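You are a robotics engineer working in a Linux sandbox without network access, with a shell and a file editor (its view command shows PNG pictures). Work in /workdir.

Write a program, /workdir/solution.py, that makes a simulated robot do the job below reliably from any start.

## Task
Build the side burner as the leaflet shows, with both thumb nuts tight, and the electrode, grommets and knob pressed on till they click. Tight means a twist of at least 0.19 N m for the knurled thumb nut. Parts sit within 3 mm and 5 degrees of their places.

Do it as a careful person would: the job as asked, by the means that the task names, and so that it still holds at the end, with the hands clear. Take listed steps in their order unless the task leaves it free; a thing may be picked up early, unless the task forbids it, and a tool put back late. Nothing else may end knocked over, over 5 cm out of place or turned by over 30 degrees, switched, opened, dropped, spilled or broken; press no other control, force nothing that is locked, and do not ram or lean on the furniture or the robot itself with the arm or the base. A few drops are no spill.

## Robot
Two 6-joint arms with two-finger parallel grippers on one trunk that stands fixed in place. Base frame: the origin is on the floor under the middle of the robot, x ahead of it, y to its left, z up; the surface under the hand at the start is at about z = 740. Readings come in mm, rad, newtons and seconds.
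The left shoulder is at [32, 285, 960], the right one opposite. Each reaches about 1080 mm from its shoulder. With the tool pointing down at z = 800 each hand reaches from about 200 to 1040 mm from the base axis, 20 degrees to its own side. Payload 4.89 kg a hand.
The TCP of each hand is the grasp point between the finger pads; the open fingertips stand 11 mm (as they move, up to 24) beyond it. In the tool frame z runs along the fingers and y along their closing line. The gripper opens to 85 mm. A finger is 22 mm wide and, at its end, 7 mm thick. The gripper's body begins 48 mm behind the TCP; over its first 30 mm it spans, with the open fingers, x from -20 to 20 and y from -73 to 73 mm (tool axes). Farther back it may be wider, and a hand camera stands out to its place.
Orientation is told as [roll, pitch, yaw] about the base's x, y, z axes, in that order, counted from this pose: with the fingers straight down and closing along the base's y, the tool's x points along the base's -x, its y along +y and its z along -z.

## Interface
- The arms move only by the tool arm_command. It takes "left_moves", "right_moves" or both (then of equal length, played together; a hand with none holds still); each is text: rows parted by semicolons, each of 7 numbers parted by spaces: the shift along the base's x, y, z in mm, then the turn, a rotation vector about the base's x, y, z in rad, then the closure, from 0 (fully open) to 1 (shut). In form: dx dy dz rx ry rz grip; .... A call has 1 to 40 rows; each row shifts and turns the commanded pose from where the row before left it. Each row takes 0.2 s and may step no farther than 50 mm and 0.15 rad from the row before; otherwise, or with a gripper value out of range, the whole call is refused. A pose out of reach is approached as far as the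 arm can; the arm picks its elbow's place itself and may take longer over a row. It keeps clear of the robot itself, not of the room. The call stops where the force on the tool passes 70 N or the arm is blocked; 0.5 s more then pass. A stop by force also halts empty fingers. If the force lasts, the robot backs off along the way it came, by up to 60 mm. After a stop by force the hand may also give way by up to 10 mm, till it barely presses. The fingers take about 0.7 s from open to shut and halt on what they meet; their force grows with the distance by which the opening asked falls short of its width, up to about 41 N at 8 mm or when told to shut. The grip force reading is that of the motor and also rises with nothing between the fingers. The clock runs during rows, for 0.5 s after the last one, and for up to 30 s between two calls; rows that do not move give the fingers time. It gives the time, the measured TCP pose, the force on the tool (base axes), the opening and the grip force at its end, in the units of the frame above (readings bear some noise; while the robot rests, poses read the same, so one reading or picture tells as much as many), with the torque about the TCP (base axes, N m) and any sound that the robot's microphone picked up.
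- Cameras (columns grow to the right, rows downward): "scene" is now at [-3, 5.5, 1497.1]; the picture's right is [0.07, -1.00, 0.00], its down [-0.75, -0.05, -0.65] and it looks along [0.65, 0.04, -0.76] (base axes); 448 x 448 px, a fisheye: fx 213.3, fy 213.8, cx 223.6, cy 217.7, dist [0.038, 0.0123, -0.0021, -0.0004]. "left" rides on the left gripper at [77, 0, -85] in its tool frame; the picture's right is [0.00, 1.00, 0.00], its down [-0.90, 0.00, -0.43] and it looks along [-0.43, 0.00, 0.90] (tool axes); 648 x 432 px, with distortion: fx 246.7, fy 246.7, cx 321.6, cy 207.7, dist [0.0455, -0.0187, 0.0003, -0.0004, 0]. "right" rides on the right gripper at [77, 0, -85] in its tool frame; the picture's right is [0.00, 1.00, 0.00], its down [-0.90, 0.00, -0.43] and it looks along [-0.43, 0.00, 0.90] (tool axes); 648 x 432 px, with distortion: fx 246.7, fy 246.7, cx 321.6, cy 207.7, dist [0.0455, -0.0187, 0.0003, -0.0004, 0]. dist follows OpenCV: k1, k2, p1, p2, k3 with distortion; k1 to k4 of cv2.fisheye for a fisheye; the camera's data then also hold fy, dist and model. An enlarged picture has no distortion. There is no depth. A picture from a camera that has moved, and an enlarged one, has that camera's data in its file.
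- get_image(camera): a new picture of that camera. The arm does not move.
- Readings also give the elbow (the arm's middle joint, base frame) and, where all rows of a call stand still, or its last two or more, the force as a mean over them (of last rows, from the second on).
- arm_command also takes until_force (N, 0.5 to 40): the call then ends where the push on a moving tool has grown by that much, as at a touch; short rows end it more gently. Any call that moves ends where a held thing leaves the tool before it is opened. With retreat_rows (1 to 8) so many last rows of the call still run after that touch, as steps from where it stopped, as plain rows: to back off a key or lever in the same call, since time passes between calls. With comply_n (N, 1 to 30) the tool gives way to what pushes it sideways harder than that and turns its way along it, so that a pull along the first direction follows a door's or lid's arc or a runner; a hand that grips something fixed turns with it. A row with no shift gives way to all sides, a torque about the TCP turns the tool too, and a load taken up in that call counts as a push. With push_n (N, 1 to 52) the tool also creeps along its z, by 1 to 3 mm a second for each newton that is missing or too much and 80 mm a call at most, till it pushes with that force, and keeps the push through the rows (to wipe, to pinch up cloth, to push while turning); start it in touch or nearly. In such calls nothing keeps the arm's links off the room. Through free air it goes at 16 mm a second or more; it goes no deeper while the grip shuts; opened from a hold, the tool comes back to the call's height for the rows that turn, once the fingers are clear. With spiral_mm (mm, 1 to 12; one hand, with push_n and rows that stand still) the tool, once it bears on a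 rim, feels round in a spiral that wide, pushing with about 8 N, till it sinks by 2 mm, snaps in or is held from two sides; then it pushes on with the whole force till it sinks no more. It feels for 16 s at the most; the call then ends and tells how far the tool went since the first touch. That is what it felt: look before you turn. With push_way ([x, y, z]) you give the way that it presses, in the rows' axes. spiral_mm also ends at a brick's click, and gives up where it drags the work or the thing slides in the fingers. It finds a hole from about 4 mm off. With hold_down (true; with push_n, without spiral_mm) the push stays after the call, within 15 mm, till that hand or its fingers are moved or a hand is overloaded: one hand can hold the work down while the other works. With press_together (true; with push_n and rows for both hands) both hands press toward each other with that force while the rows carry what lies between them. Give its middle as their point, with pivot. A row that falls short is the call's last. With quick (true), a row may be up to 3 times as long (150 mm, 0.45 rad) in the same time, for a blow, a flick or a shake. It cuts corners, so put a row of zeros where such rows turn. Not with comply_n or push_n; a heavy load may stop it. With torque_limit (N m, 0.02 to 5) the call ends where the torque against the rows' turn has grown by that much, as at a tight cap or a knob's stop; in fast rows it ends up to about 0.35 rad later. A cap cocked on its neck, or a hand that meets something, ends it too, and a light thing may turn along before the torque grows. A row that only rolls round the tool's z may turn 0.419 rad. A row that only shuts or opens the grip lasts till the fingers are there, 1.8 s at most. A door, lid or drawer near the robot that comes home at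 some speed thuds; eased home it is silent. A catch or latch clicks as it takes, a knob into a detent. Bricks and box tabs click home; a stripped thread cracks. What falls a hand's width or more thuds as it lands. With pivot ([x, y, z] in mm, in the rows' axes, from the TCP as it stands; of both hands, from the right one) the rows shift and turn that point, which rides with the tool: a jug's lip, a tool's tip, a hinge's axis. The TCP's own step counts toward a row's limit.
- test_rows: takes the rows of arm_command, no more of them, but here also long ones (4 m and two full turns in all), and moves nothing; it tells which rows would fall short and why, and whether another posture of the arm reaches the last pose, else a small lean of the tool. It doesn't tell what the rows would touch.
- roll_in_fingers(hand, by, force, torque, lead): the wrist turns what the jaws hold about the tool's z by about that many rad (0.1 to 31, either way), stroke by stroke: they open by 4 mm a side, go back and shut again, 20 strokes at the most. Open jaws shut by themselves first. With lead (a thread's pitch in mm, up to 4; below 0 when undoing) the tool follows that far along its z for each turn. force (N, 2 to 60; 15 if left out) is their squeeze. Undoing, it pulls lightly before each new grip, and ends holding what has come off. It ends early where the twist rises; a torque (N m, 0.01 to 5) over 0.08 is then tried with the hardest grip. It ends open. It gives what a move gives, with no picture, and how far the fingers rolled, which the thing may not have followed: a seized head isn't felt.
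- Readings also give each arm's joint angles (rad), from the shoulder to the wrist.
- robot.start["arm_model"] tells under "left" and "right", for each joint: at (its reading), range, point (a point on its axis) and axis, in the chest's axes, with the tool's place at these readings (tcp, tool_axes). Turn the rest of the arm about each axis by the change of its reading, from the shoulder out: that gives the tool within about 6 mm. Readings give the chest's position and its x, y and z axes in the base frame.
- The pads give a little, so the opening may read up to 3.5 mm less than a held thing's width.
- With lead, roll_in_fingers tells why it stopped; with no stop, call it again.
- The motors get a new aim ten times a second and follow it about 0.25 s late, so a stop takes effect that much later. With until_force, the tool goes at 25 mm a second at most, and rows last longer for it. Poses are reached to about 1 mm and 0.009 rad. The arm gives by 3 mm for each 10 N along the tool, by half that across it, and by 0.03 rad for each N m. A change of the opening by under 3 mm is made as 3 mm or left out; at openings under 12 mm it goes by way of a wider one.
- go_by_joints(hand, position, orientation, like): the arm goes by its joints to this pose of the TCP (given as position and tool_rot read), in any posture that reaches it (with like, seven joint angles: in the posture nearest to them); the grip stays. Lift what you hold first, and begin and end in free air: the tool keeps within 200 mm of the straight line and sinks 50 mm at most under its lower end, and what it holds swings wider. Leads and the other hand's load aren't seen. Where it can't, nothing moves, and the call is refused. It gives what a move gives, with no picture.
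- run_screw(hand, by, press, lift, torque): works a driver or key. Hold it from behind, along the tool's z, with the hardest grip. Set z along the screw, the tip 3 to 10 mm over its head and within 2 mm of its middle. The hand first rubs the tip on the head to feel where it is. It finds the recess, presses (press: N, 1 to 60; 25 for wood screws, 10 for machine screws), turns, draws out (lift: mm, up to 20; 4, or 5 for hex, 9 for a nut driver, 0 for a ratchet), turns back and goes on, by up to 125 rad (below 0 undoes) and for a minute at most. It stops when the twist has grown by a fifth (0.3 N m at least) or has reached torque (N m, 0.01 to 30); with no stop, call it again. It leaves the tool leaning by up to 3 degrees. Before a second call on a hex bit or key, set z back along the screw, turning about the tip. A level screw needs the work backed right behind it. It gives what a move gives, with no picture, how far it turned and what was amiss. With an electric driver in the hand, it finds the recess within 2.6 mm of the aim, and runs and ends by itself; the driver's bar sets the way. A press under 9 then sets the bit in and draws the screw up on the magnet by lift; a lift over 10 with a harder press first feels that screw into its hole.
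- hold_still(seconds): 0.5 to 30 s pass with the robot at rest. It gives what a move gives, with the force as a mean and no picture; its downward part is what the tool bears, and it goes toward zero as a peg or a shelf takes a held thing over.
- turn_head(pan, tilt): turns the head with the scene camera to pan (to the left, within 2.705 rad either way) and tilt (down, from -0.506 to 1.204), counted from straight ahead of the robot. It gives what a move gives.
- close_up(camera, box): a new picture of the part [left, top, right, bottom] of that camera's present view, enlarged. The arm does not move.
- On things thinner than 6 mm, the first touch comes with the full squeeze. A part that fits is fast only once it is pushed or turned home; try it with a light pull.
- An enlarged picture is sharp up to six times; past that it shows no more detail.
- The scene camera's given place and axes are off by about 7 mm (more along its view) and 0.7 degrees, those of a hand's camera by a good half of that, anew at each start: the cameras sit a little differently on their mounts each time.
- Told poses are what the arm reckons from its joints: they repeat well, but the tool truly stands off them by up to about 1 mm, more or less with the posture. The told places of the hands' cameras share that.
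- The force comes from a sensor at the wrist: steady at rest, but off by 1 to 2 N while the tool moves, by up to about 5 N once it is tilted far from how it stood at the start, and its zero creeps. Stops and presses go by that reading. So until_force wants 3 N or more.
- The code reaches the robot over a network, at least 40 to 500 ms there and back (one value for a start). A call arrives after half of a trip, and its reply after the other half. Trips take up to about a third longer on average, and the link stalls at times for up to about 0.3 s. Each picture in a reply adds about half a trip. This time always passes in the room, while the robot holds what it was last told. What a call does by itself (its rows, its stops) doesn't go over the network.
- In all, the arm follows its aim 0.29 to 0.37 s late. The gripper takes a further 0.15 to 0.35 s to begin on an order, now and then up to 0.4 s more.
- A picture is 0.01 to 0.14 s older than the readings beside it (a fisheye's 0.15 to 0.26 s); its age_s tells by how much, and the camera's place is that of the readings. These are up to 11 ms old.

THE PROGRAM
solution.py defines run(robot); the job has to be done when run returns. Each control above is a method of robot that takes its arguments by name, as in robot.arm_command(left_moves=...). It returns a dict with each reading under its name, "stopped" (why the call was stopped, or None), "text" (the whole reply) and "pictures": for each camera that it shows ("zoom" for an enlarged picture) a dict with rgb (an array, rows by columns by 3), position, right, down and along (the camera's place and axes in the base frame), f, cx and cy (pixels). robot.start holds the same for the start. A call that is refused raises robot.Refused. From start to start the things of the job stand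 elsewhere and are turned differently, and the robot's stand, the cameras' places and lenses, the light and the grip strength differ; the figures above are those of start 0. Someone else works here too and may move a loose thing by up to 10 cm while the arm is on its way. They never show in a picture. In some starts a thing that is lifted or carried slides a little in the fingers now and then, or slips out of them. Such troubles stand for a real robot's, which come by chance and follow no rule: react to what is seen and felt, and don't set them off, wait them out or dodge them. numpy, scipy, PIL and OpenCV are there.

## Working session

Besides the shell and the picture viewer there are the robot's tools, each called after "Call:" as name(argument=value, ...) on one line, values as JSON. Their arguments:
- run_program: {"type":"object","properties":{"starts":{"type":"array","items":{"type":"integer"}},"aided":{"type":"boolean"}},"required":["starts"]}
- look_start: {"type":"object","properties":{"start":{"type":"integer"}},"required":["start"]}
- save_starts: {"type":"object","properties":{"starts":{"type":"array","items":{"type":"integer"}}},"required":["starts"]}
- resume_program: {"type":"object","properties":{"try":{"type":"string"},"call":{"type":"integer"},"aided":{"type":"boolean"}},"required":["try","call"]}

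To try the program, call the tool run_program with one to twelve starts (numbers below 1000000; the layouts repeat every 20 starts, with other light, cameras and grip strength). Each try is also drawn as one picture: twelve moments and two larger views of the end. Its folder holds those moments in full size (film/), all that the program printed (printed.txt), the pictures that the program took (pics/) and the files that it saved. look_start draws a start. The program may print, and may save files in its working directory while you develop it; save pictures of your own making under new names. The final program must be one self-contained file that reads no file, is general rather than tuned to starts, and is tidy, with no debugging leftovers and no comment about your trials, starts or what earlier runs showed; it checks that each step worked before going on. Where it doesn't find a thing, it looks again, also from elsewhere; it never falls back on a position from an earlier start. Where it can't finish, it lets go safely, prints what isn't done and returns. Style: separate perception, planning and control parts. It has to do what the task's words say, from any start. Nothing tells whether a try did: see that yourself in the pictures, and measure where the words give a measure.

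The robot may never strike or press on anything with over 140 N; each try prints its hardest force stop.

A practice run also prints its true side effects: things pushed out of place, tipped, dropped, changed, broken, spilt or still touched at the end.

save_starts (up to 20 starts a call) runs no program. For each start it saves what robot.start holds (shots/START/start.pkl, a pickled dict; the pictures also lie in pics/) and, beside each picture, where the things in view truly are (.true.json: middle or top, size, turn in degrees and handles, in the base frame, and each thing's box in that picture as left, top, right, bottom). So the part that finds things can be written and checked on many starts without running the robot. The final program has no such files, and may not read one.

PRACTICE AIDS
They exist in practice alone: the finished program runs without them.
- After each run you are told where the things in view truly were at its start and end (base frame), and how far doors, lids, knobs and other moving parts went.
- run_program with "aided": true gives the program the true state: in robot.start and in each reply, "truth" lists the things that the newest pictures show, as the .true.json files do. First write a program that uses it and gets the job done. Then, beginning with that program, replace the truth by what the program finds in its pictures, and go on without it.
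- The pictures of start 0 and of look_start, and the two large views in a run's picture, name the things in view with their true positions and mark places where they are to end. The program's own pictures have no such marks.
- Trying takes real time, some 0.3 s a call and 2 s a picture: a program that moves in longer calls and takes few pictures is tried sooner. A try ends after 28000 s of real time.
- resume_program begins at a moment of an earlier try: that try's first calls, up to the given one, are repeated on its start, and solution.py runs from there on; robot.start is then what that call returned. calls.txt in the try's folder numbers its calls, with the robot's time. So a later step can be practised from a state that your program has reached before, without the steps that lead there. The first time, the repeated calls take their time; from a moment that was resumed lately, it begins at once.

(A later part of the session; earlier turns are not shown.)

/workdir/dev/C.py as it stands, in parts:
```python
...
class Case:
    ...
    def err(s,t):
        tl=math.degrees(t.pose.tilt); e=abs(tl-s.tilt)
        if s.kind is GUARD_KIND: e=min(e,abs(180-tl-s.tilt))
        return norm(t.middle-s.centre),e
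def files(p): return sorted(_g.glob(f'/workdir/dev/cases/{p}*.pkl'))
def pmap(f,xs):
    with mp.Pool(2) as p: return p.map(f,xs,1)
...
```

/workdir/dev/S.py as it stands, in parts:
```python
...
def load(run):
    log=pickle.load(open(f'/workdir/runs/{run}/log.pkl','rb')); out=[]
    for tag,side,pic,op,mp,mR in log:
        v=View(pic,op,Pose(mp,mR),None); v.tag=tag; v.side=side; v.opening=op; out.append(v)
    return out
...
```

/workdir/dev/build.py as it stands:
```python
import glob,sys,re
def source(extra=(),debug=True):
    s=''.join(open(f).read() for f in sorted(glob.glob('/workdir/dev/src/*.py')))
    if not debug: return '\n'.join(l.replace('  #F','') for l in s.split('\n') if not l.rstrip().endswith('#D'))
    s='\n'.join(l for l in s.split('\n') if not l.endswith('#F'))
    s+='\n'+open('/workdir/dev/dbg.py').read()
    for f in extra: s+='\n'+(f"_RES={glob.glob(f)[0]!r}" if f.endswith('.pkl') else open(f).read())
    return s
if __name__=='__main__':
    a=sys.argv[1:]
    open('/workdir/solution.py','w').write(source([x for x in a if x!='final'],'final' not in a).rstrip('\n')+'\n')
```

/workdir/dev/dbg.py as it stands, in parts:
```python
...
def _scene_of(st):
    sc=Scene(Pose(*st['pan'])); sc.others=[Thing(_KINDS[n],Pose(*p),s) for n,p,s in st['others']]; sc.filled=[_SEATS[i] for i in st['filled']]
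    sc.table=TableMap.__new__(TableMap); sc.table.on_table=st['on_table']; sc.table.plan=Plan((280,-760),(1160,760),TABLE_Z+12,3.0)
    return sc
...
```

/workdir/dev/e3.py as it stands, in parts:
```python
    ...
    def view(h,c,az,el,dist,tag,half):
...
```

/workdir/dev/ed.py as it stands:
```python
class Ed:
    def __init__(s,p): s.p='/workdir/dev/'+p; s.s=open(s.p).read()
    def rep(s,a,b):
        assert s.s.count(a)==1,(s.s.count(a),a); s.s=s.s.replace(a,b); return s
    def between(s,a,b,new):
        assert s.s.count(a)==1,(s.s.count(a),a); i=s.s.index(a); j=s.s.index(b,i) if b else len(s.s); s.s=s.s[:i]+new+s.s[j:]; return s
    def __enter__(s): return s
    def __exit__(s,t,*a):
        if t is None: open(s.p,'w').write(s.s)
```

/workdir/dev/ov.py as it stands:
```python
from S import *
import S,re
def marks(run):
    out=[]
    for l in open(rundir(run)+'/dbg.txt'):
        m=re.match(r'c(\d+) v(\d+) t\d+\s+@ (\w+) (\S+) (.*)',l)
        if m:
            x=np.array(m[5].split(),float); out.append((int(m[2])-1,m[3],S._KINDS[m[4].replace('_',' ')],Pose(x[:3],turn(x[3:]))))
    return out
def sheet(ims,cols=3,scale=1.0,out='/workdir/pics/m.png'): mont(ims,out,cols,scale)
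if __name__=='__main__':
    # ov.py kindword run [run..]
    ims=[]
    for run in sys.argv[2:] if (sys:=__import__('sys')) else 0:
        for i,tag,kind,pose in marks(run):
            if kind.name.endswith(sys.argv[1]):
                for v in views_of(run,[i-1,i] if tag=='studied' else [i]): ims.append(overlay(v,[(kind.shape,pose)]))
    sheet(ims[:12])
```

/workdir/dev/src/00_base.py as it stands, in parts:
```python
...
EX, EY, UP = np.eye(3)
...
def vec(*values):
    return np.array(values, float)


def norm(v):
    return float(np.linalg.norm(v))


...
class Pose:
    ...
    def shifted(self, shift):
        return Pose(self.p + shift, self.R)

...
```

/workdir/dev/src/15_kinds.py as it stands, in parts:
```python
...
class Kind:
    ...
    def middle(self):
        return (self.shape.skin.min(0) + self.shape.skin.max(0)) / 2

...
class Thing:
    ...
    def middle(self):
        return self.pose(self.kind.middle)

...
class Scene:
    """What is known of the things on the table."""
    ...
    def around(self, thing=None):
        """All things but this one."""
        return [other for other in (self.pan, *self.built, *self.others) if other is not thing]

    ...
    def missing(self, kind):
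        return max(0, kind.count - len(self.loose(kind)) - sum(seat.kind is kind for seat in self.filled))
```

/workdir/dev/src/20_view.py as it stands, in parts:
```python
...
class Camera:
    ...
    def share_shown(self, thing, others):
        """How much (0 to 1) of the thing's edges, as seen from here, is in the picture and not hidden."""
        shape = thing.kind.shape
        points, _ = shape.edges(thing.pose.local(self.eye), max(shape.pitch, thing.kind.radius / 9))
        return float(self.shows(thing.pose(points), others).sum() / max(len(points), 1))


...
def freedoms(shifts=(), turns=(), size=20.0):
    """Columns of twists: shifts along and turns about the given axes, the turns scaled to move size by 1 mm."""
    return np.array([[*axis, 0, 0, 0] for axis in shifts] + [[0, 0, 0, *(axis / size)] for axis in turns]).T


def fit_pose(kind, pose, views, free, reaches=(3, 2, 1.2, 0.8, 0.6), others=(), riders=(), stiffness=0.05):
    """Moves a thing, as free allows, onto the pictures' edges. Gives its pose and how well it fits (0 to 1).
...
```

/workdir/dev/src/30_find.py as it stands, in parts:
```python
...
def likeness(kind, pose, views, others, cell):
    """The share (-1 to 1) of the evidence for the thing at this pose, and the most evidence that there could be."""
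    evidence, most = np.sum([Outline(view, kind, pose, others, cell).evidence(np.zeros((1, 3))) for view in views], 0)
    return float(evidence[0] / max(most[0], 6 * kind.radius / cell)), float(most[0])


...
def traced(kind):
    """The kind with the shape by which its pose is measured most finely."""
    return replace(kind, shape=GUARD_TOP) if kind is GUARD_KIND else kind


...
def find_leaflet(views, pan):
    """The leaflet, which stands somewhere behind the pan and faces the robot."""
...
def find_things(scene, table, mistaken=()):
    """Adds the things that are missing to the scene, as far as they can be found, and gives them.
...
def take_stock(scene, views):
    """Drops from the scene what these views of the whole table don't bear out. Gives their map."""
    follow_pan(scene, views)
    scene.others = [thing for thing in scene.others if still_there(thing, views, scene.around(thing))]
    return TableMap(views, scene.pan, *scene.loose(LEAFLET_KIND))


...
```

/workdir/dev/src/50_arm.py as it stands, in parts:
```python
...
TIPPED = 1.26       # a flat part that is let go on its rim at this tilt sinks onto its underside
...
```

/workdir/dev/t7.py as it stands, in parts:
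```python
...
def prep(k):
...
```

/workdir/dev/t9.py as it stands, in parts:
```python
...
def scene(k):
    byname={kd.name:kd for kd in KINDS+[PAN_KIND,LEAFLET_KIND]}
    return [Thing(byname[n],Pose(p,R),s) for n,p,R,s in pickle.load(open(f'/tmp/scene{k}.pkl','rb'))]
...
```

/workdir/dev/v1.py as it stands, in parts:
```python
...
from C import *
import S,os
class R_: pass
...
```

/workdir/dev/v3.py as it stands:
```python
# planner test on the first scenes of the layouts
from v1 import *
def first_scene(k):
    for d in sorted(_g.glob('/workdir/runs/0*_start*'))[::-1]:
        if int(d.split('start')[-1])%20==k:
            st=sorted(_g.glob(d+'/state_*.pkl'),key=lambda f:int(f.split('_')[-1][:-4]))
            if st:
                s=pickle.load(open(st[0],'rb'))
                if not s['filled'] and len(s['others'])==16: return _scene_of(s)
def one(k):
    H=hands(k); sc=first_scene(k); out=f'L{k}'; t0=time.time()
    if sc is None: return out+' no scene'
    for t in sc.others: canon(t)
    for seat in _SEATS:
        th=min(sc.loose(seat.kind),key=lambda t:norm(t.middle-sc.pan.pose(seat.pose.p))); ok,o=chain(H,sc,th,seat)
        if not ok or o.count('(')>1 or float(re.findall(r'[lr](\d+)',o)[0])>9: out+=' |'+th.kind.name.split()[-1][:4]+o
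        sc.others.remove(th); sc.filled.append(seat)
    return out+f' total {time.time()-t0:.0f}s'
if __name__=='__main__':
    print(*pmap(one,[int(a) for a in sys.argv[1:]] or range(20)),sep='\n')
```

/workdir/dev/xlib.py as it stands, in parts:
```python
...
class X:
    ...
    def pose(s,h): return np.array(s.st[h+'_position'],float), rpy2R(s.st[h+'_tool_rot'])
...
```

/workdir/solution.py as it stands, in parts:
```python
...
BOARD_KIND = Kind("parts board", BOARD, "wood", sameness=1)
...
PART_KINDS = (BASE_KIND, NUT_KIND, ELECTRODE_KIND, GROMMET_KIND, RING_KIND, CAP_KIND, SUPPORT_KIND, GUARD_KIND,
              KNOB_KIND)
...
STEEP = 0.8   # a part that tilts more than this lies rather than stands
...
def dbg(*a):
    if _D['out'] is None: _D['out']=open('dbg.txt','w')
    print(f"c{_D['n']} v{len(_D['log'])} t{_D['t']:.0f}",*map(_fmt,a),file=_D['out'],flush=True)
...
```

```bash
cd /workdir/dev; sed -i 's/^import S,os$/import S,os,glob as _g\nfrom S import _scene_of,_SEATS,_fmt,_KINDS/' v1.py; sed -i 's/^from v1 import \*$/from v1 import *\nfrom v1 import _g,_scene_of,_SEATS/' v3.py; time python v3.py
```

```text
L0 |elec r17(0.0,0.0)->T1.6 9s l13(1.1,0.5) total 18s
L1 no scene
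L2 |elec r15(0.0,0.0)->T1.6 l12(1.1,0.5) |guar r10(0.4,0.4) total 19s
L3 |elec r15(0.5,1.1) total 11s
L4 |elec r14(0.5,1.1) |grom r10(0.4,0.4) total 14s
L5 |nut r10(0.2,0.2)->T0.0 l4(0.0,0.0) |elec r13(1.1,0.5) |grom r4(0.0,0.0)->T1.6 r3(0.0,0.0)->T1.6 r3(0.0,0.0)->T1.6 r3(0.0,0.0)->T1.6 r3(0.0,0.0)->T1.6 r3(0.0,0.0)->T1.6 |grom r11(0.4,0.4) |guar r11(0.5,0.5) total 50s
L6 |elec r13(0.5,1.1) total 7s
L7 |elec r12(1.1,0.5) total 8s
L8 |elec r23(0.5,0.5)->T1.6 l12(1.1,0.5) |guar r10(0.2,0.2) total 21s
L9 |nut r4(0.0,0.0)->T1.6 l3(0.0,0.0)->T1.6 l3(0.0,0.0)->T1.6 l3(0.0,0.0)->T1.6 l3(0.0,0.0)->T1.6 l3(0.0,0.0)->T1.6 |elec r20(0.0,0.0)->T1.6 8s l12(0.5,1.1) total 32s
L10 |elec r12(1.1,0.5) |grom r10(0.2,0.2) |grom r10(0.4,0.4) |guar r11(0.4,0.4) total 21s
L11 |elec r12(1.1,0.5) total 9s
L12 |elec r15(0.0,0.0)->T1.6 r12(1.1,0.5) |guar r11(0.2,0.2) total 21s
L13 |nut NONE |elec r12(1.1,0.5) |grom r10(0.2,0.2) total 26s
L14 |elec r14(1.1,0.5) total 8s
L15 no scene
L16 |elec l12(0.5,1.1) total 8s
L17 |nut <wind guard>r4(0.0,0.0)->T0.0 42s r7(0.0,0.0) |elec r11(1.1,0.5) total 49s
L18 |elec r27(0.4,0.4)->T1.6 l12(0.5,1.1) |grom r13(0.5,1.1)->T0.0 r3(0.0,0.0) total 16s
L19 |elec r16(0.0,0.0)->T1.6 l12(1.1,0.5) |grom r3(0.0,0.0)->T1.6 l22(0.5,1.1)->T0.0 r4(0.0,0.0) |guar r11(0.5,0.5) total 29s
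real	3m5.134s
user	6m2.025s
sys	0m3.397s
```

```bash
cd /workdir/dev; cat > /tmp/e7.py <<'EOF'
from ed import Ed
with Ed('src/60_plan.py') as e:
    e.between("    if thing.pose.tilt > 2:\n","    for (tilt, onward), spot","""    if thing.pose.tilt > STEEP and kind.radius < 27:
        stages.append((math.pi / 2, to_feet))
    elif thing.pose.tilt > 2:
        stages.append((TIPPED, to_seat))
""")
EOF
PYTHONPATH=. python /tmp/e7.py; cat t13.py; ls /workdir/runs | sed 's/_start/:/' | tr '\n' ' '; ls /workdir/runs/021_start108 | head -8;  head -c 600 /workdir/shots/1/pics/000_scene.true.json
```

```text
from S import *
import resource,sys,re
def mem(t): print(t,resource.getrusage(resource.RUSAGE_SELF).ru_maxrss//1024,'MB',round(time.time()-t0,1),flush=True)
t0=time.time(); mem('start')
run=sys.argv[1]
vs=views_of(run,list(range(26))); mem('views')
L=[l for l in open(rundir(run)+'/dbg.txt') if 'calibrated' in l]
x=re.findall(r'\[(.*?)\]',L[-1]); pan=Pose(np.array(x[2].split(),float),spin(float(L[-1].split(']')[3].split()[0])))
for side in('left','right'):
    mine=[v for v in vs if v.side==side]; tt=table_tint_in(mine[7:])
    for v in mine: v.table_tint=tt; v.pose=v.told@(mine[-1].told.inverse()@mine[-1].pose)
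mem('tint')
wide=vs[7:13]+vs[20:]; sc=Scene(pan); sc.others.append(find_leaflet(wide,pan)); mem('leaflet')
take_stock(sc,vs); mem('stock')
for t in sc.others: print(t.kind.name,t.middle.round(),round(t.pose.tilt,2),round(t.score,2))
002:0 003:0 004:0 005:13 006:0 007:0 008:0 009:0 010:0 011:0 012:11 012:13 012:17 012:4 012:5 012:9 013:0 013:1 013:10 013:12 013:14 013:15 013:16 013:2 013:3 013:6 013:7 013:8 014:18 014:19 015:0 015:16 015:6 015:7 016:7 017:16 019:102 019:113 020:103 020:104 020:105 020:108 020:109 020:110 020:111 020:114 020:116 020:117 020:118 020:119 021:103 021:104 021:105 021:108 021:109 021:111 021:116 021:117 021:118 021:119 022:200 022:202 022:203 022:204 022:206 022:207 022:210 022:212 022:214 calls.txt
dbg.txt
film
film.png
pics
printed.txt
solution.py
state_105.pkl
{"time_s": 0.0, "things": [{"name": "side burner pan", "centre": [650.0, -52.0, 773.0], "size": [281.0, 262.0, 67.0], "yaw": -96.0, "tilt": 0, "foot_top_z": [740.0, 807.0], "box": [141, 234, 208, 297]}, {"name": "burner base", "centre": [413.0, 105.0, 751.0], "size": [148.0, 54.0, 22.0], "yaw": -111.0, "tilt": 0, "foot_top_z": [740.0, 762.0], "box": [130, 310, 169, 328]}, {"name": "brass flame ring", "centre": [421.0, 361.0, 749.0], "size": [58.0, 58.0, 18.0], "yaw": 129.0, "tilt": 0, "foot_top_z": [740.0, 758.0], "box": [80, 323, 98, 341]}, {"name": "burner cap", "centre": [641.0, 345.0, 747.
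```

```bash
cd /workdir/dev; head -c 1500 t9.py; echo; grep -n "def prep" -A16 t[5-8].py | head -40
```

```text
from t7 import *
def scene(k):
    byname={kd.name:kd for kd in KINDS+[PAN_KIND,LEAFLET_KIND]}
    return [Thing(byname[n],Pose(p,R),s) for n,p,R,s in pickle.load(open(f'/tmp/scene{k}.pkl','rb'))]
if __name__=='__main__':
    ims=[]
    for k in (2,13,19):
        V,W,T,pan=prep(k); sc=scene(k)
        for g in [t for t in sc if t.kind is GUARD_KIND]:
            v=min([v for v in V if 'guard' in v.tag],key=lambda v:norm(g.middle[:2]-[float(x) for x in v.tag.split('@')[1].split(',')]))
            ims.append(overlay(v,[(GUARD,g.pose)]))
    b=[t for t in sc if t.kind is BOARD_KIND][0]
    x,y=np.meshgrid(np.arange(-162,162,.5),np.arange(-109,109,.5)); pts=b.pose(np.stack([x,y,0*x+14],-1))
    v=best_views(W,b.middle,[],1)[0]; im=v.sample(v.rgb,v.project(pts))[...,::-1].copy()
    for gx in range(-150,151,25): cv2.line(im,(324+2*gx,0),(324+2*gx,8),(0,0,255))
    for gy in range(-100,101,10): cv2.line(im,(0,218+2*gy),(8+8*(gy%50==0),218+2*gy),(0,0,255))
    ims+=[im,0*im]
    cv2.imwrite('/workdir/pics/m.png',np.vstack([np.hstack(ims[i:i+2]) for i in range(0,8,2)]))
    g=im.astype(float).mean(2); n,lab,st,c=cv2.connectedComponentsWithStats((g<np.median(g[150:280,150:500])*0.6).astype(np.uint8))
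    for s_,c_ in zip(st,c):
        if 30<s_[4]<1500: print((c_-(324,218))/2,s_[2:4]/2)

t7.py:7:def prep(k):
t7.py-8-    V=load(runof(k)); T=truths(runof(k))
t7.py-9-    for side in('left','right'):
t7.py-10-        mount=[v for v in V if v.side==side][-1]; mount=mount.told.inverse()@mount.pose
t7.py-11-        tt=table_tint_in([v for v in V if v.side==side and v.tag in('survey',)])
t7.py-12-        for v in V:
t7.py-13-            if v.side==side: v.table_tint=tt; v.pose=v.told@mount
t7.py-14-    W=[v for v in V if v.tag in('survey','cal')]
t7.py-15-    pan=next(p for p in map(spot_pan,W) if p is not None); pan,_=fit_pose(PAN_KIND,pan,W[:6],LEVEL,(6,3,1.5))
t7.py-16-    return V,W,T,pan
t7.py-17-def one(k):
t7.py-18-    V,W,T,pan=prep(k); t0=time.time()
t7.py-19-    leaf=find_leaflet([v for v in W if v.tag=='survey'],pan); t1=time.time()
t7.py-20-    known=[Thing(PAN_KIND,pan),leaf]
t7.py-21-    found=find_things(W,TableMap(W,known),known,{kd:kd.count for kd in KINDS}); t2=time.time()
t7.py-22-    pickle.dump([(t.kind.name,t.pose.p,t.pose.R,t.score) for t in known+found],open(f'/tmp/scene{k}.pkl','wb'))
t7.py-23-    out=f'L{k} {t1-t0:.0f}s {t2-t1:.0f}s'
```

```bash
cd /workdir/dev; cat > w1.py <<'EOF'
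# first survey of all layouts with the present perception
from v1 import *
from v1 import _g,_scene_of,_SEATS
import t7
def one(k):
    V,W,T,pan=t7.prep(k); t0=time.time(); log=[]; S.dbg2=lambda *a:log.append(a[1:]) if 'pan' not in a[0] else None
    sc=Scene(pan); sc.others.append(find_leaflet([v for v in W if v.tag=='survey'],pan)); sc.table=take_stock(sc,W); find_things(sc,sc.table)
    out=f'L{k} {time.time()-t0:.0f}s'; tr=json.load(open(f'/workdir/shots/{k}/pics/000_scene.true.json'))['things']; low=9
    for t in sc.others[1:]:
        c=min((x for x in tr if x['name'].endswith(t.kind.name.split()[-1])),key=lambda x:norm(t.middle-x['centre']),default=None)
        if c is None: out+=f' ?{t.kind.name}{t.middle.round()}'; continue
        e=norm(t.middle-c['centre']); et=abs(math.degrees(t.pose.tilt)-c['tilt'])
        if e>4.5 or et>10 or t.score<0.5: out+=f" |{t.kind.name.split()[-1]} e{e:.0f} T{math.degrees(t.pose.tilt):.0f}/{c['tilt']} s{t.score:.2f} z{t.middle[2]:.0f}/{c['centre'][2]:.0f}"
    false=max((a for a in log if not any(t.kind.name==a[0] and norm(t.middle-a[1])<0.6*t.kind.radius+5 for t in sc.others)),key=lambda a:a[3])
    out+=f" missing {[kd.name for kd in (BOARD_KIND,*PART_KINDS) if sc.missing(kd)]} false {false[0]} {false[3]}"
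    P=lambda p:(p.p,p.R)
    pickle.dump(dict(pan=P(sc.pan.pose),others=[(t.kind.name,P(t.pose),t.score) for t in sc.others],filled=[],on_table=sc.table.on_table),open(f'cases/first_{k}.pkl','wb'))
    return out
if __name__=='__main__': print(*pmap(one,[int(a) for a in sys.argv[1:]] or range(20)),sep='\n')
EOF
head -6 t7.py; time python w1.py
```

```text
import sys,os
os.environ['OMP_NUM_THREADS']='1';os.environ['OPENBLAS_NUM_THREADS']='1'
import S
from S import *
cv2.setNumThreads(1)
KINDS=[BOARD_KIND,BASE_KIND,NUT_KIND,ELECTRODE_KIND,GROMMET_KIND,RING_KIND,CAP_KIND,SUPPORT_KIND,GUARD_KIND,KNOB_KIND]
Still running in the background as job /tmp/bash_jobs.1000/a0d608ec9736 (pid 15097).
```

```bash
cd /workdir/dev; tail -n +7 /tmp/bash_jobs.1000/a0d608ec9736/stdout; tail -5 /tmp/bash_jobs.1000/a0d608ec9736/stderr; python - <<'EOF'
from ed import Ed
with Ed('v3.py') as e: e.between('def first_scene','def one',"def first_scene(k): return _scene_of(pickle.load(open(f'cases/first_{k}.pkl','rb')))\n")
EOF
time python v3.py 1 5 9 13 15 17
```

```text
L0 63s missing [] false wind guard 0.2
L1 64s |grommet e138 T0/0 s1.18 z750/749 missing [] false wind guard 0.02
L2 72s missing [] false electrode -0.04
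L3 69s missing [] false wind guard 0.05
L4 73s missing [] false wind guard 0.07
L5 75s ?electrode[ 776. -432.  746.] missing [] false burner cap 0.09
L6 68s missing [] false wind guard 0.07
L7 70s missing [] false wind guard 0.13
L8 76s missing [] false wind guard -0.0
L9 68s |guard e3 T0/0 s0.44 z768/767 |guard e2 T0/0 s0.36 z768/767 |nut e1 T90/90 s0.36 z752/752 missing [] false electrode -0.06
L10 68s missing [] false thumb nut 0.17
L11 67s |guard e2 T0/0 s0.35 z768/767 |knob e9 T180/28 s0.28 z753/761 |electrode e2 T90/90 s0.45 z746/746 |nut e1 T0/0 s0.41 z748/747 |grommet e4 T180/0 s0.63 z750/749 |grommet e5 T180/0 s0.57 z750/749 |grommet e4 T180/0 s0.47 z750/749 |grommet e4 T180/0 s0.46 z750/749 missing [] false electrode -0.08
L12 66s missing [] false electrode 0.05
L13 67s |knob e8 T180/29 s0.29 z753/761 |nut e5 T180/56 s0.26 z748/752 |grommet e2 T0/0 s0.30 z750/749 missing [] false thumb nut 0.25
L14 68s missing [] false electrode 0.03
L15 62s missing [] false electrode 0.07
L16 72s |electrode e1 T90/90 s0.47 z746/746 missing [] false electrode -0.05
L17 65s missing [] false thumb nut 0.09
L18 70s missing [] false wind guard -0.01
L19 69s missing [] false electrode 0.03

real	11m29.186s
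user	22m9.294s
sys	0m32.308s
L1 |elec r22(0.0,0.0)M->T1.6 41s l12(0.5,1.1) total 49s
L5 |nut r10(0.2,0.2)->T0.0 l4(0.0,0.0) |elec r13(1.1,0.5) |grom r15(0.0,0.0)->T1.6 9s r15(1.1,0.5)->T0.0 r4(0.0,0.0) |grom r11(0.4,0.4) |guar r11(0.5,0.5) total 43s
L9 |nut l15(0.0,0.0)->T1.6 l14(0.5,1.1)->T0.0 l3(0.0,0.0) |elec r16(0.0,0.0)->T1.6 l12(0.5,1.1) total 21s
L13 |nut r14(0.0,0.0)->T3.1 17s l24(1.1,0.5)->T1.6 l15(0.5,1.1)->T0.0 l3(0.0,0.0) |elec r12(1.1,0.5) |knob r22(1.0,0.5)->T1.6 12s l15(1.1,0.5)->T0.0 r4(0.0,0.0) total 47s
L15 |elec r15(1.1,0.5) total 8s
L17 |nut r19(0.3,0.2)->T1.6 l14(0.5,1.1)->T0.0 l3(0.0,0.0) |elec r11(1.1,0.5) total 17s
real	1m36.444s
user	3m1.905s
sys	0m1.855s
```

```bash
cd /workdir/dev; cat > w2.py <<'EOF'
from C import *
def one(f):
    c=Case(f); th=Thing(c.kind,c.pose); v=c.close[0]; others=[t for t in c.scene.around() if not(t.kind is c.kind)]+[t for t in c.scene.built if t.kind is c.kind]
    def m(pose):
        kind=traced(c.kind); p,s=fit_pose(kind,pose,[v],freedoms((EX,EY)),(1.5,1,0.7),others,stiffness=1.0)
        return s,norm(p.p-pose.p),likeness(c.kind,p,[v],others,np.clip(c.kind.radius/25,0.8,2.5)*0.7)[0]
    return c.kind.name,c.tag,v.share_shown(th,others),m(c.pose),m(c.pose.shifted(UP*-6)),m(c.pose.shifted(vec(9,6,0))),c.err(th)
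if __name__=='__main__':
    R=pmap(one,files('built'))
    for k in sorted({r[0] for r in R}):
        q=[r for r in R if r[0]==k]; P=lambda i,j,p:np.percentile([r[i][j] for r in q],p).round(2)
        print(f'{k:12}',len(q),'shown',np.percentile([r[2] for r in q],[0,10,50]).round(2),'sup',P(3,0,[0,10,50]),'d',P(3,1,[90,100]),'like',P(3,2,[0,10,50]),'| -6z',P(4,0,[50,100]),P(4,2,[50,100]),'| side',P(5,0,[50,100]),P(5,2,[50,100]))
    for r in R:
        if r[3][0]<0.25 or r[3][2]<0.1: print(r[1],round(r[2],2),np.round(r[3],2),np.round(r[6],1))
EOF
time python w2.py; head -30 t12.py
```

```text
burner base  20 shown [0.81 0.83 0.89] sup [0.43 0.46 0.51] d [0.87 0.93] like [0.56 0.58 0.62] | -6z [0.26 0.29] [0.48 0.62] | side [0.06 0.09] [-0.64 -0.57]
burner cap   8 shown [1. 1. 1.] sup [0.29 0.51 0.72] d [0.6  0.66] like [0.23 0.58 0.75] | -6z [0.31 0.37] [0.11 0.34] | side [0.1  0.14] [-0.32 -0.28]
electrode    10 shown [0.   0.72 0.86] sup [0.   0.4  0.61] d [1.26 1.28] like [0.   0.12 0.46] | -6z [0.31 0.35] [-0.27  0.  ] | side [0.1  0.19] [-0.68  0.  ]
flame ring   12 shown [1. 1. 1.] sup [0.55 0.69 0.74] d [0.66 0.92] like [0.44 0.54 0.56] | -6z [0.33 0.4 ] [0.19 0.23] | side [0.13 0.18] [-0.26 -0.16]
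grommet      49 shown [1. 1. 1.] sup [0.74 0.76 0.78] d [0.44 0.75] like [0.75 0.76 0.77] | -6z [0.4  0.46] [0.36 0.4 ] | side [0.13 0.16] [-0.37 -0.33]
knob         10 shown [1. 1. 1.] sup [0.44 0.47 0.57] d [0.41 0.83] like [0.49 0.5  0.59] | -6z [0.29 0.33] [0.2 0.3] | side [0.1  0.17] [-0.29 -0.  ]
pan support  9 shown [0.7  0.72 0.76] sup [0.42 0.42 0.47] d [0.97 1.  ] like [0.62 0.66 0.75] | -6z [0.36 0.43] [0.46 0.58] | side [0.22 0.3 ] [-0.06  0.05]
thumb nut    36 shown [0.99 0.99 0.99] sup [0.11 0.51 0.58] d [0.73 1.43] like [-0.76  0.41  0.54] | -6z [0.26 0.62] [-0.33  0.74] | side [0.06 0.19] [-0.93 -0.56]
wind guard   16 shown [0.85 0.85 0.88] sup [0.19 0.31 0.48] d [0.81 1.31] like [0.46 0.49 0.72] | -6z [0.18 0.41] [0.46 0.84] | side [0.   0.16] [-0.76 -0.27]
022-200_505 elec z801 T0 0.0 [0. 0. 0.] [1.4 0. ]
022-210_1257 guar z817 T0 0.93 [0.19 0.67 0.82] [1.2 0. ]
022-214_219 nut z797 T180 0.99 [ 0.11  0.59 -0.76] [ 23.6 180. ]
# held_pose from perturbed guesses
from ov import *
import S,sys
rng=np.random.default_rng(0)
for run in sys.argv[2:]:
    for i,tag,kind,pose in marks(run):
        if tag=='held' and kind.name.endswith(sys.argv[1]):
            v,=views_of(run,[i]); S._D['truth']=v.truth
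            across,closing,along=v.tool.R.T; out=[]
            oth=[Thing(PAN_KIND,Pose((pose.p[0],pose.p[1],790)))]
            S.VERBOSE=True; ref=held_pose(Thing(kind,pose),v,oth); S.VERBOSE=False
            t=S._true(kind,pose.p)
            if ref is None: print('NONE'); continue
            for k in range(5):
                a=rng.uniform(-.25,.25); d=across*rng.uniform(-4,4)+along*rng.uniform(-6,2)
                g=ref.nudged(np.r_[d,closing*a],ref.local(v.tool(UP*18)))
                p=held_pose(Thing(kind,g),v,oth)
                out.append('None' if p is None else f"{norm(p.p-ref.p):.1f}/{norm(swing(p.axis,ref.axis)):.2f}")
            print(run,i,kind.name,np.round(vec(*t['centre'])-ref(kind.middle),1),round(math.degrees(ref.tilt),1),round(math.degrees(ref.yaw),1),'true',t['tilt'],t['yaw'],*out)
real	0m5.784s
user	0m10.946s
sys	0m0.266s
```

```bash
cd /workdir/dev; python - <<'EOF'
from ed import Ed
with Ed('src/30_find.py') as e:
    e.between("    dbg('    sits', pose.p","def track_pan","""    share, _ = likeness(thing.kind, pose, [view], others, np.clip(kind.radius / 35, 0.6, 1.8))
    dbg('    sits', pose.p - thing.pose.p, support, share, view.share_shown(thing, others))  #D
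    return support + share > 0.45 and norm(pose.p - thing.pose.p) < 2.5


""")
EOF
python build.py; python -m pyflakes ../solution.py 2>/dev/null | head; python -c "import ast;ast.parse(open('/workdir/solution.py').read())"; cat lg
```

```text
#!/bin/bash
grep -v '   @\|checkpoint\|get_image\|close_up' /workdir/runs/$1*/dbg.txt | cut -c1-${W:-220}
```

Call:
run_program(starts=[301,313,311,309,305,315,317,318], aided=true)

```text
start 301: the program ran to its end; ended at 1231 s after 420 calls; force stops 0; side effects: none; picture: runs/023_start301/film.png
truly, at the start (base frame, mm): side burner pan middle [650.0, -52.0, 773.0], turned -96.0 degrees; burner base middle [413.0, 105.0, 751.0], turned -111.0 degrees; brass flame ring middle [421.0, 361.0, 749.0], turned 129.0 degrees; burner cap middle [641.0, 345.0, 747.0], turned -100.0 degrees; pan support middle [646.0, 209.0, 767.0], turned -99.0 degrees; wind guard middle [702.0, -305.0, 767.0], turned -90.0 degrees; wind guard middle [700.0, -435.0, 767.0], turned -90.0 degrees; red grommet middle [602.0, -535.0, 749.0], turned -30.0 degrees; red grommet middle [464.0, -74.0, 749.0], turned -173.0 degrees; red grommet middle [455.0, -480.0, 749.0], turned 161.0 degrees; white electrode middle [626.0, -250.0, 746.0], turned -59.0 degrees; small black knob middle [453.0, -267.0, 753.0], turned -5.0 degrees; knurled thumb nut middle [787.0, -395.0, 747.0], turned 131.0 degrees; knurled thumb nut middle [454.0, -192.0, 747.0], turned -72.0 degrees; small parts board middle [559.0, -361.0, 753.0], turned -90.0 degrees
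truly, at the end (base frame, mm): side burner pan middle [650.0, -52.0, 773.0], turned -96.0 degrees; burner base middle [669.0, -64.0, 801.0], turned -96.0 degrees; brass flame ring middle [669.0, -64.0, 815.0], turned 107.0 degrees; burner cap middle [669.0, -64.0, 825.0], turned -137.0 degrees; pan support middle [668.0, -64.0, 822.0], turned -96.0 degrees; wind guard middle [709.0, -131.0, 817.0], turned 174.0 degrees; wind guard middle [723.0, -7.0, 817.0], turned -96.0 degrees; red grommet middle [606.0, 13.0, 792.0], turned -145.0 degrees; red grommet middle [731.0, -141.0, 794.0], turned 2.0 degrees; red grommet middle [591.0, -126.0, 794.0], turned 174.0 degrees; red grommet middle [746.0, -2.0, 793.0], turned 37.0 degrees; white electrode middle [625.0, -59.0, 801.0], turned 171.0 degrees; small black knob middle [544.0, -126.0, 806.0], turned -96.0 degrees; knurled thumb nut middle [675.0, -2.0, 801.0], turned 146.0 degrees; knurled thumb nut middle [662.0, -126.0, 801.0], turned -89.0 degrees; small parts board middle [558.0, -361.0, 753.0], turned -90.0 degrees
The burner is built.

start 313: the program ran to its end; ended at 1288 s after 417 calls; force stops 0; side effects: none; picture: runs/023_start313/film.png
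truly, at the start (base frame, mm): side burner pan middle [642.0, -108.0, 773.0], turned -2.0 degrees; burner base middle [476.0, 118.0, 751.0], turned -24.0 degrees; brass flame ring middle [574.0, 275.0, 749.0], turned 17.0 degrees; burner cap middle [868.0, 331.0, 747.0], turned -145.0 degrees; pan support middle [723.0, 134.0, 767.0], turned -100.0 degrees; wind guard middle [811.0, -332.0, 767.0], turned -86.0 degrees; wind guard middle [870.0, -501.0, 767.0], turned -163.0 degrees; red grommet middle [719.0, -270.0, 749.0], turned 86.0 degrees; red grommet middle [480.0, -328.0, 749.0], turned 178.0 degrees; red grommet middle [620.0, -618.0, 749.0], turned 97.0 degrees; red grommet middle [573.0, -384.0, 749.0], turned 1.0 degrees; white electrode middle [778.0, -612.0, 746.0], turned 71.0 degrees; small black knob middle [595.0, -549.0, 761.0], turned 159.0 degrees; knurled thumb nut middle [656.0, -522.0, 761.0], turned 108.0 degrees; knurled thumb nut middle [725.0, -333.0, 752.0], turned 159.0 degrees; small parts board middle [659.0, -411.0, 753.0], turned -90.0 degrees
truly, at the end (base frame, mm): side burner pan middle [642.0, -108.0, 773.0], turned -2.0 degrees; burner base middle [653.0, -89.0, 801.0], turned -3.0 degrees; brass flame ring middle [653.0, -89.0, 815.0], turned -15.0 degrees; burner cap middle [653.0, -89.0, 825.0], turned 168.0 degrees; pan support middle [653.0, -89.0, 821.0], turned -92.0 degrees; wind guard middle [718.0, -44.0, 817.0], turned -92.0 degrees; wind guard middle [592.0, -39.0, 817.0], turned -2.0 degrees; red grommet middle [720.0, -161.0, 793.0], turned 4.0 degrees; red grommet middle [580.0, -156.0, 793.0], turned -175.0 degrees; red grommet middle [725.0, -21.0, 793.0], turned 95.0 degrees; red grommet middle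 [585.0, -16.0, 793.0], turned 44.0 degrees; white electrode middle [651.0, -133.0, 801.0], turned -124.0 degrees; small black knob middle [723.0, -208.0, 806.0], turned -3.0 degrees; knurled thumb nut middle [715.0, -91.0, 801.0], turned 125.0 degrees; knurled thumb nut middle [591.0, -86.0, 801.0], turned 123.0 degrees; small parts board middle [659.0, -411.0, 753.0], turned -90.0 degrees
The burner is built.

start 311: the program ran to its end; ended at 1198 s after 433 calls; force stops 0; side effects: none; picture: runs/023_start311/film.png
truly, at the start (base frame, mm): side burner pan middle [690.0, 38.0, 773.0], turned -91.0 degrees; burner base middle [572.0, 271.0, 751.0], turned -48.0 degrees; brass flame ring middle [566.0, 404.0, 749.0], turned -71.0 degrees; burner cap middle [716.0, 522.0, 747.0], turned 141.0 degrees; pan support middle [747.0, 361.0, 767.0], turned 178.0 degrees; wind guard middle [467.0, 130.0, 767.0], turned 179.0 degrees; wind guard middle [920.0, -314.0, 767.0], turned 1.0 degrees; red grommet middle [478.0, -312.0, 749.0], turned 125.0 degrees; red grommet middle [805.0, -296.0, 749.0], turned 93.0 degrees; red grommet middle [847.0, -223.0, 749.0], turned 139.0 degrees; red grommet middle [482.0, -379.0, 749.0], turned 94.0 degrees; white electrode middle [682.0, -452.0, 746.0], turned 154.0 degrees; small black knob middle [539.0, -274.0, 761.0], turned -178.0 degrees; knurled thumb nut middle [773.0, -338.0, 747.0], turned -27.0 degrees; knurled thumb nut middle [538.0, -139.0, 747.0], turned 28.0 degrees; small parts board middle [609.0, -261.0, 753.0], turned -90.0 degrees
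truly, at the end (base frame, mm): side burner pan middle [690.0, 24.0, 773.0], turned -91.0 degrees; burner base middle [710.0, 14.0, 801.0], turned -92.0 degrees; brass flame ring middle [710.0, 12.0, 815.0], turned -122.0 degrees; burner cap middle [711.0, 12.0, 825.0], turned 168.0 degrees; pan support middle [710.0, 14.0, 821.0], turned 89.0 degrees; wind guard middle [760.0, 76.0, 817.0], turned -92.0 degrees; wind guard middle [757.0, -50.0, 817.0], turned 179.0 degrees; red grommet middle [638.0, -54.0, 793.0], turned 102.0 degrees; red grommet middle [778.0, -57.0, 793.0], turned 170.0 degrees; white electrode middle [666.0, 15.0, 801.0], turned -167.0 degrees; small black knob middle [591.0, -58.0, 806.0], turned -91.0 degrees; knurled thumb nut middle [711.0, 76.0, 801.0], turned -11.0 degrees; knurled thumb nut middle [709.0, -48.0, 801.0], turned 38.0 degrees; gas valve middle [616.0, -764.0, 793.0], turned -94.0 degrees; gas valve middle [616.0, -828.0, 793.0], turned -90.0 degrees; small parts board middle [609.0, -261.0, 753.0], turned -90.0 degrees
The burner is built.

start 309: the program ran to its end; ended at 1345 s after 423 calls; force stops 0; side effects: none; picture: runs/023_start309/film.png
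truly, at the start (base frame, mm): side burner pan middle [570.0, -13.0, 773.0], turned -2.0 degrees; burner base middle [676.0, 228.0, 751.0], turned 0.0 degrees; brass flame ring middle [522.0, 297.0, 749.0], turned -128.0 degrees; burner cap middle [445.0, 190.0, 747.0], turned -122.0 degrees; pan support middle [738.0, 381.0, 767.0], turned -77.0 degrees; wind guard middle [749.0, -293.0, 767.0], turned -85.0 degrees; wind guard middle [749.0, -449.0, 767.0], turned -11.0 degrees; red grommet middle [501.0, -396.0, 749.0], turned 43.0 degrees; red grommet middle [405.0, -203.0, 749.0], turned 13.0 degrees; red grommet middle [838.0, -362.0, 749.0], turned 65.0 degrees; red grommet middle [509.0, -300.0, 749.0], turned 17.0 degrees; white electrode middle [726.0, -197.0, 746.0], turned -169.0 degrees; small black knob middle [587.0, -193.0, 753.0], turned -179.0 degrees; knurled thumb nut middle [653.0, -214.0, 752.0], turned 13.0 degrees; knurled thumb nut middle [603.0, -517.0, 747.0], turned 38.0 degrees; small parts board middle [609.0, -361.0, 753.0], turned -90.0 degrees
truly, at the end (base frame, mm): side burner pan middle [570.0, -13.0, 773.0], turned -2.0 degrees; burner base middle [579.0, 7.0, 801.0], turned -2.0 degrees; brass flame ring middle [580.0, 7.0, 815.0], turned -139.0 degrees; burner cap middle [579.0, 7.0, 825.0], turned -124.0 degrees; pan support middle [580.0, 7.0, 822.0], turned -92.0 degrees; wind guard middle [644.0, 53.0, 817.0], turned -92.0 degrees; wind guard middle [519.0, 57.0, 817.0], turned -2.0 degrees; red grommet middle [512.0, 79.0, 793.0], turned 85.0 degrees; red grommet middle [508.0, -61.0, 793.0], turned 20.0 degrees; red grommet middle [652.0, 75.0, 793.0], turned 156.0 degrees; red grommet middle [648.0, -65.0,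 793.0], turned 32.0 degrees; white electrode middle [578.0, -37.0, 801.0], turned -115.0 degrees; small black knob middle [651.0, -112.0, 806.0], turned -2.0 degrees; knurled thumb nut middle [642.0, 5.0, 801.0], turned 95.0 degrees; knurled thumb nut middle [518.0, 9.0, 801.0], turned 116.0 degrees; small parts board middle [609.0, -361.0, 753.0], turned -90.0 degrees
The burner is built.

start 305: the program ran to its end; ended at 1338 s after 435 calls; force stops 0; side effects: none; picture: runs/023_start305/film.png
truly, at the start (base frame, mm): side burner pan middle [787.0, 50.0, 773.0], turned -86.0 degrees; burner base middle [589.0, 530.0, 751.0], turned 126.0 degrees; brass flame ring middle [541.0, 134.0, 749.0], turned 22.0 degrees; burner cap middle [572.0, 381.0, 747.0], turned 136.0 degrees; pan support middle [782.0, 329.0, 767.0], turned -90.0 degrees; wind guard middle [850.0, -195.0, 767.0], turned -90.0 degrees; wind guard middle [856.0, -321.0, 767.0], turned -98.0 degrees; red grommet middle [632.0, -429.0, 749.0], turned 12.0 degrees; red grommet middle [782.0, -245.0, 749.0], turned -92.0 degrees; red grommet middle [512.0, -9.0, 749.0], turned 16.0 degrees; red grommet middle [987.0, -344.0, 749.0], turned 117.0 degrees; white electrode middle [777.0, -431.0, 746.0], turned 73.0 degrees; small black knob middle [960.0, -266.0, 753.0], turned 95.0 degrees; knurled thumb nut middle [960.0, -202.0, 747.0], turned 168.0 degrees; knurled thumb nut middle [634.0, -255.0, 747.0], turned -28.0 degrees; small parts board middle [709.0, -261.0, 753.0], turned -90.0 degrees
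truly, at the end (base frame, mm): side burner pan middle [786.0, 50.0, 773.0], turned -86.0 degrees; burner base middle [807.0, 43.0, 801.0], turned 94.0 degrees; brass flame ring middle [807.0, 43.0, 815.0], turned 26.0 degrees; burner cap middle [807.0, 43.0, 825.0], turned 110.0 degrees; pan support middle [807.0, 43.0, 822.0], turned -86.0 degrees; wind guard middle [859.0, -17.0, 817.0], turned -176.0 degrees; wind guard middle [850.0, 108.0, 817.0], turned -86.0 degrees; red grommet middle [872.0, 117.0, 793.0], turned 11.0 degrees; red grommet middle [732.0, 107.0, 793.0], turned -63.0 degrees; red grommet middle [742.0, -33.0, 793.0], turned 11.0 degrees; red grommet middle [882.0, -23.0, 793.0], turned 146.0 degrees; white electrode middle [763.0, 39.0, 801.0], turned -166.0 degrees; small black knob middle [696.0, -41.0, 806.0], turned -86.0 degrees; knurled thumb nut middle [803.0, 104.0, 801.0], turned 176.0 degrees; knurled thumb nut middle [811.0, -20.0, 801.0], turned -2.0 degrees; gas valve middle [716.0, -764.0, 793.0], turned -94.0 degrees
The burner is built.

start 315: the program ran to its end; ended at 1080 s after 334 calls; force stops 0; side effects: none; picture: runs/023_start315/film.png
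truly, at the start (base frame, mm): side burner pan middle [727.0, -18.0, 773.0], turned 95.0 degrees; burner base middle [646.0, 195.0, 751.0], turned 11.0 degrees; brass flame ring middle [623.0, 345.0, 749.0], turned -33.0 degrees; burner cap middle [742.0, 397.0, 747.0], turned 176.0 degrees; pan support middle [861.0, 268.0, 767.0], turned -3.0 degrees; wind guard middle [818.0, -275.0, 767.0], turned -97.0 degrees; wind guard middle [889.0, -441.0, 767.0], turned -55.0 degrees; red grommet middle [489.0, -116.0, 749.0], turned -149.0 degrees; red grommet middle [511.0, -167.0, 749.0], turned -12.0 degrees; red grommet middle [773.0, -370.0, 749.0], turned 68.0 degrees; red grommet middle [560.0, -375.0, 749.0], turned 59.0 degrees; white electrode middle [769.0, -474.0, 746.0], turned 53.0 degrees; small black knob middle [642.0, -392.0, 767.0], turned 78.0 degrees; knurled thumb nut middle [691.0, -463.0, 761.0], turned -24.0 degrees; knurled thumb nut middle [541.0, -236.0, 747.0], turned -70.0 degrees; small parts board middle [668.0, -349.0, 753.0], turned -89.0 degrees
truly, at the end (base frame, mm): side burner pan middle [726.0, -18.0, 773.0], turned 95.0 degrees; burner base middle [705.0, -11.0, 801.0], turned -85.0 degrees; brass flame ring middle [705.0, -12.0, 815.0], turned -55.0 degrees; burner cap middle [705.0, -13.0, 825.0], turned 155.0 degrees; pan support middle [705.0, -11.0, 821.0], turned 5.0 degrees; wind guard middle [663.0, -78.0, 817.0], turned 95.0 degrees; wind guard middle [652.0, 47.0, 817.0], turned 5.0 degrees; red grommet middle [629.0, 52.0, 793.0], turned -142.0 degrees; red grommet middle [642.0, -87.0, 793.0], turned -35.0 degrees; red grommet middle [782.0, -74.0, 793.0], turned 88.0 degrees; red grommet middle [769.0, 65.0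, 793.0], turned 102.0 degrees; white electrode middle [749.0, -7.0, 802.0], turned -17.0 degrees; small black knob middle [815.0, 75.0, 806.0], turned 95.0 degrees; knurled thumb nut middle [700.0, 51.0, 801.0], turned 1.0 degrees; knurled thumb nut middle [711.0, -72.0, 801.0], turned -61.0 degrees; small parts board middle [668.0, -349.0, 753.0], turned -89.0 degrees
The burner is built.

start 317: the program ran to its end; ended at 1195 s after 379 calls; force stops 0; side effects: none; picture: runs/023_start317/film.png
truly, at the start (base frame, mm): side burner pan middle [653.0, -96.0, 773.0], turned -92.0 degrees; burner base middle [415.0, 91.0, 751.0], turned 150.0 degrees; brass flame ring middle [435.0, 331.0, 749.0], turned 131.0 degrees; burner cap middle [740.0, 306.0, 747.0], turned 143.0 degrees; pan support middle [714.0, 141.0, 767.0], turned -90.0 degrees; wind guard middle [710.0, -309.0, 767.0], turned 1.0 degrees; wind guard middle [776.0, -487.0, 767.0], turned 138.0 degrees; red grommet middle [410.0, -350.0, 749.0], turned -152.0 degrees; red grommet middle [464.0, -261.0, 749.0], turned -92.0 degrees; red grommet middle [486.0, -178.0, 749.0], turned -24.0 degrees; red grommet middle [462.0, -336.0, 749.0], turned 37.0 degrees; white electrode middle [387.0, -462.0, 746.0], turned 96.0 degrees; small black knob middle [555.0, -451.0, 767.0], turned -76.0 degrees; knurled thumb nut middle [620.0, -273.0, 752.0], turned -7.0 degrees; knurled thumb nut middle [500.0, -425.0, 747.0], turned 59.0 degrees; small parts board middle [569.0, -410.0, 753.0], turned -94.0 degrees
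truly, at the end (base frame, mm): side burner pan middle [653.0, -96.0, 773.0], turned -92.0 degrees; burner base middle [673.0, -106.0, 801.0], turned 89.0 degrees; brass flame ring middle [673.0, -106.0, 815.0], turned 99.0 degrees; burner cap middle [674.0, -106.0, 825.0], turned 112.0 degrees; pan support middle [673.0, -106.0, 821.0], turned -92.0 degrees; wind guard middle [720.0, -170.0, 817.0], turned 178.0 degrees; wind guard middle [723.0, -45.0, 817.0], turned -92.0 degrees; red grommet middle [745.0, -38.0, 793.0], turned -159.0 degrees; red grommet middle [605.0, -34.0, 793.0], turned -86.0 degrees; red grommet middle [601.0, -174.0, 793.0], turned 5.0 degrees; red grommet middle [741.0, -178.0, 793.0], turned 33.0 degrees; white electrode middle [629.0, -105.0, 801.0], turned -165.0 degrees; small black knob middle [554.0, -178.0, 806.0], turned -91.0 degrees; knurled thumb nut middle [675.0, -44.0, 801.0], turned 91.0 degrees; knurled thumb nut middle [671.0, -168.0, 801.0], turned 64.0 degrees; small parts board middle [569.0, -410.0, 753.0], turned -94.0 degrees
The burner is built.

start 318: the program ran to its end; ended at 1419 s after 488 calls; force stops 0; side effects: none; picture: runs/023_start318/film.png
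truly, at the start (base frame, mm): side burner pan middle [677.0, -46.0, 773.0], turned -179.0 degrees; burner base middle [537.0, 249.0, 751.0], turned 174.0 degrees; brass flame ring middle [479.0, 132.0, 749.0], turned -21.0 degrees; burner cap middle [554.0, 351.0, 747.0], turned 145.0 degrees; pan support middle [763.0, 231.0, 767.0], turned 88.0 degrees; wind guard middle [750.0, -295.0, 767.0], turned -90.0 degrees; wind guard middle [750.0, -435.0, 767.0], turned -90.0 degrees; red grommet middle [462.0, -214.0, 749.0], turned 170.0 degrees; red grommet middle [518.0, -542.0, 749.0], turned 104.0 degrees; red grommet middle [523.0, -418.0, 749.0], turned -94.0 degrees; red grommet middle [873.0, -340.0, 749.0], turned 105.0 degrees; white electrode middle [811.0, -217.0, 746.0], turned 161.0 degrees; small black knob middle [600.0, -312.0, 767.0], turned -4.0 degrees; knurled thumb nut middle [565.0, -549.0, 747.0], turned 77.0 degrees; knurled thumb nut middle [831.0, -480.0, 747.0], turned -140.0 degrees; small parts board middle [605.0, -352.0, 753.0], turned -98.0 degrees
truly, at the end (base frame, mm): side burner pan middle [677.0, -46.0, 773.0], turned -179.0 degrees; burner base middle [668.0, -66.0, 801.0], turned -178.0 degrees; brass flame ring middle [668.0, -66.0, 815.0], turned -35.0 degrees; burner cap middle [668.0, -66.0, 825.0], turned 116.0 degrees; pan support middle [668.0, -66.0, 821.0], turned 91.0 degrees; wind guard middle [732.0, -112.0, 817.0], turned -178.0 degrees; wind guard middle [607.0, -115.0, 817.0], turned 91.0 degrees; red grommet middle [600.0, -138.0, 793.0], turned 129.0 degrees; red grommet middle [736.0, 6.0, 793.0], turned -168.0 degrees; red grommet middle [596.0, 2.0, 793.0], turned 53.0 degrees; red grommet middle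 [740.0, -134.0, 793.0], turned 129.0 degrees; white electrode middle [667.0, -22.0, 802.0], turned 93.0 degrees; small black knob middle [590.0, 49.0, 806.0], turned -179.0 degrees; knurled thumb nut middle [606.0, -68.0, 801.0], turned 112.0 degrees; knurled thumb nut middle [730.0, -65.0, 801.0], turned -130.0 degrees; small parts board middle [605.0, -352.0, 753.0], turned -98.0 degrees
The burner is built.
```

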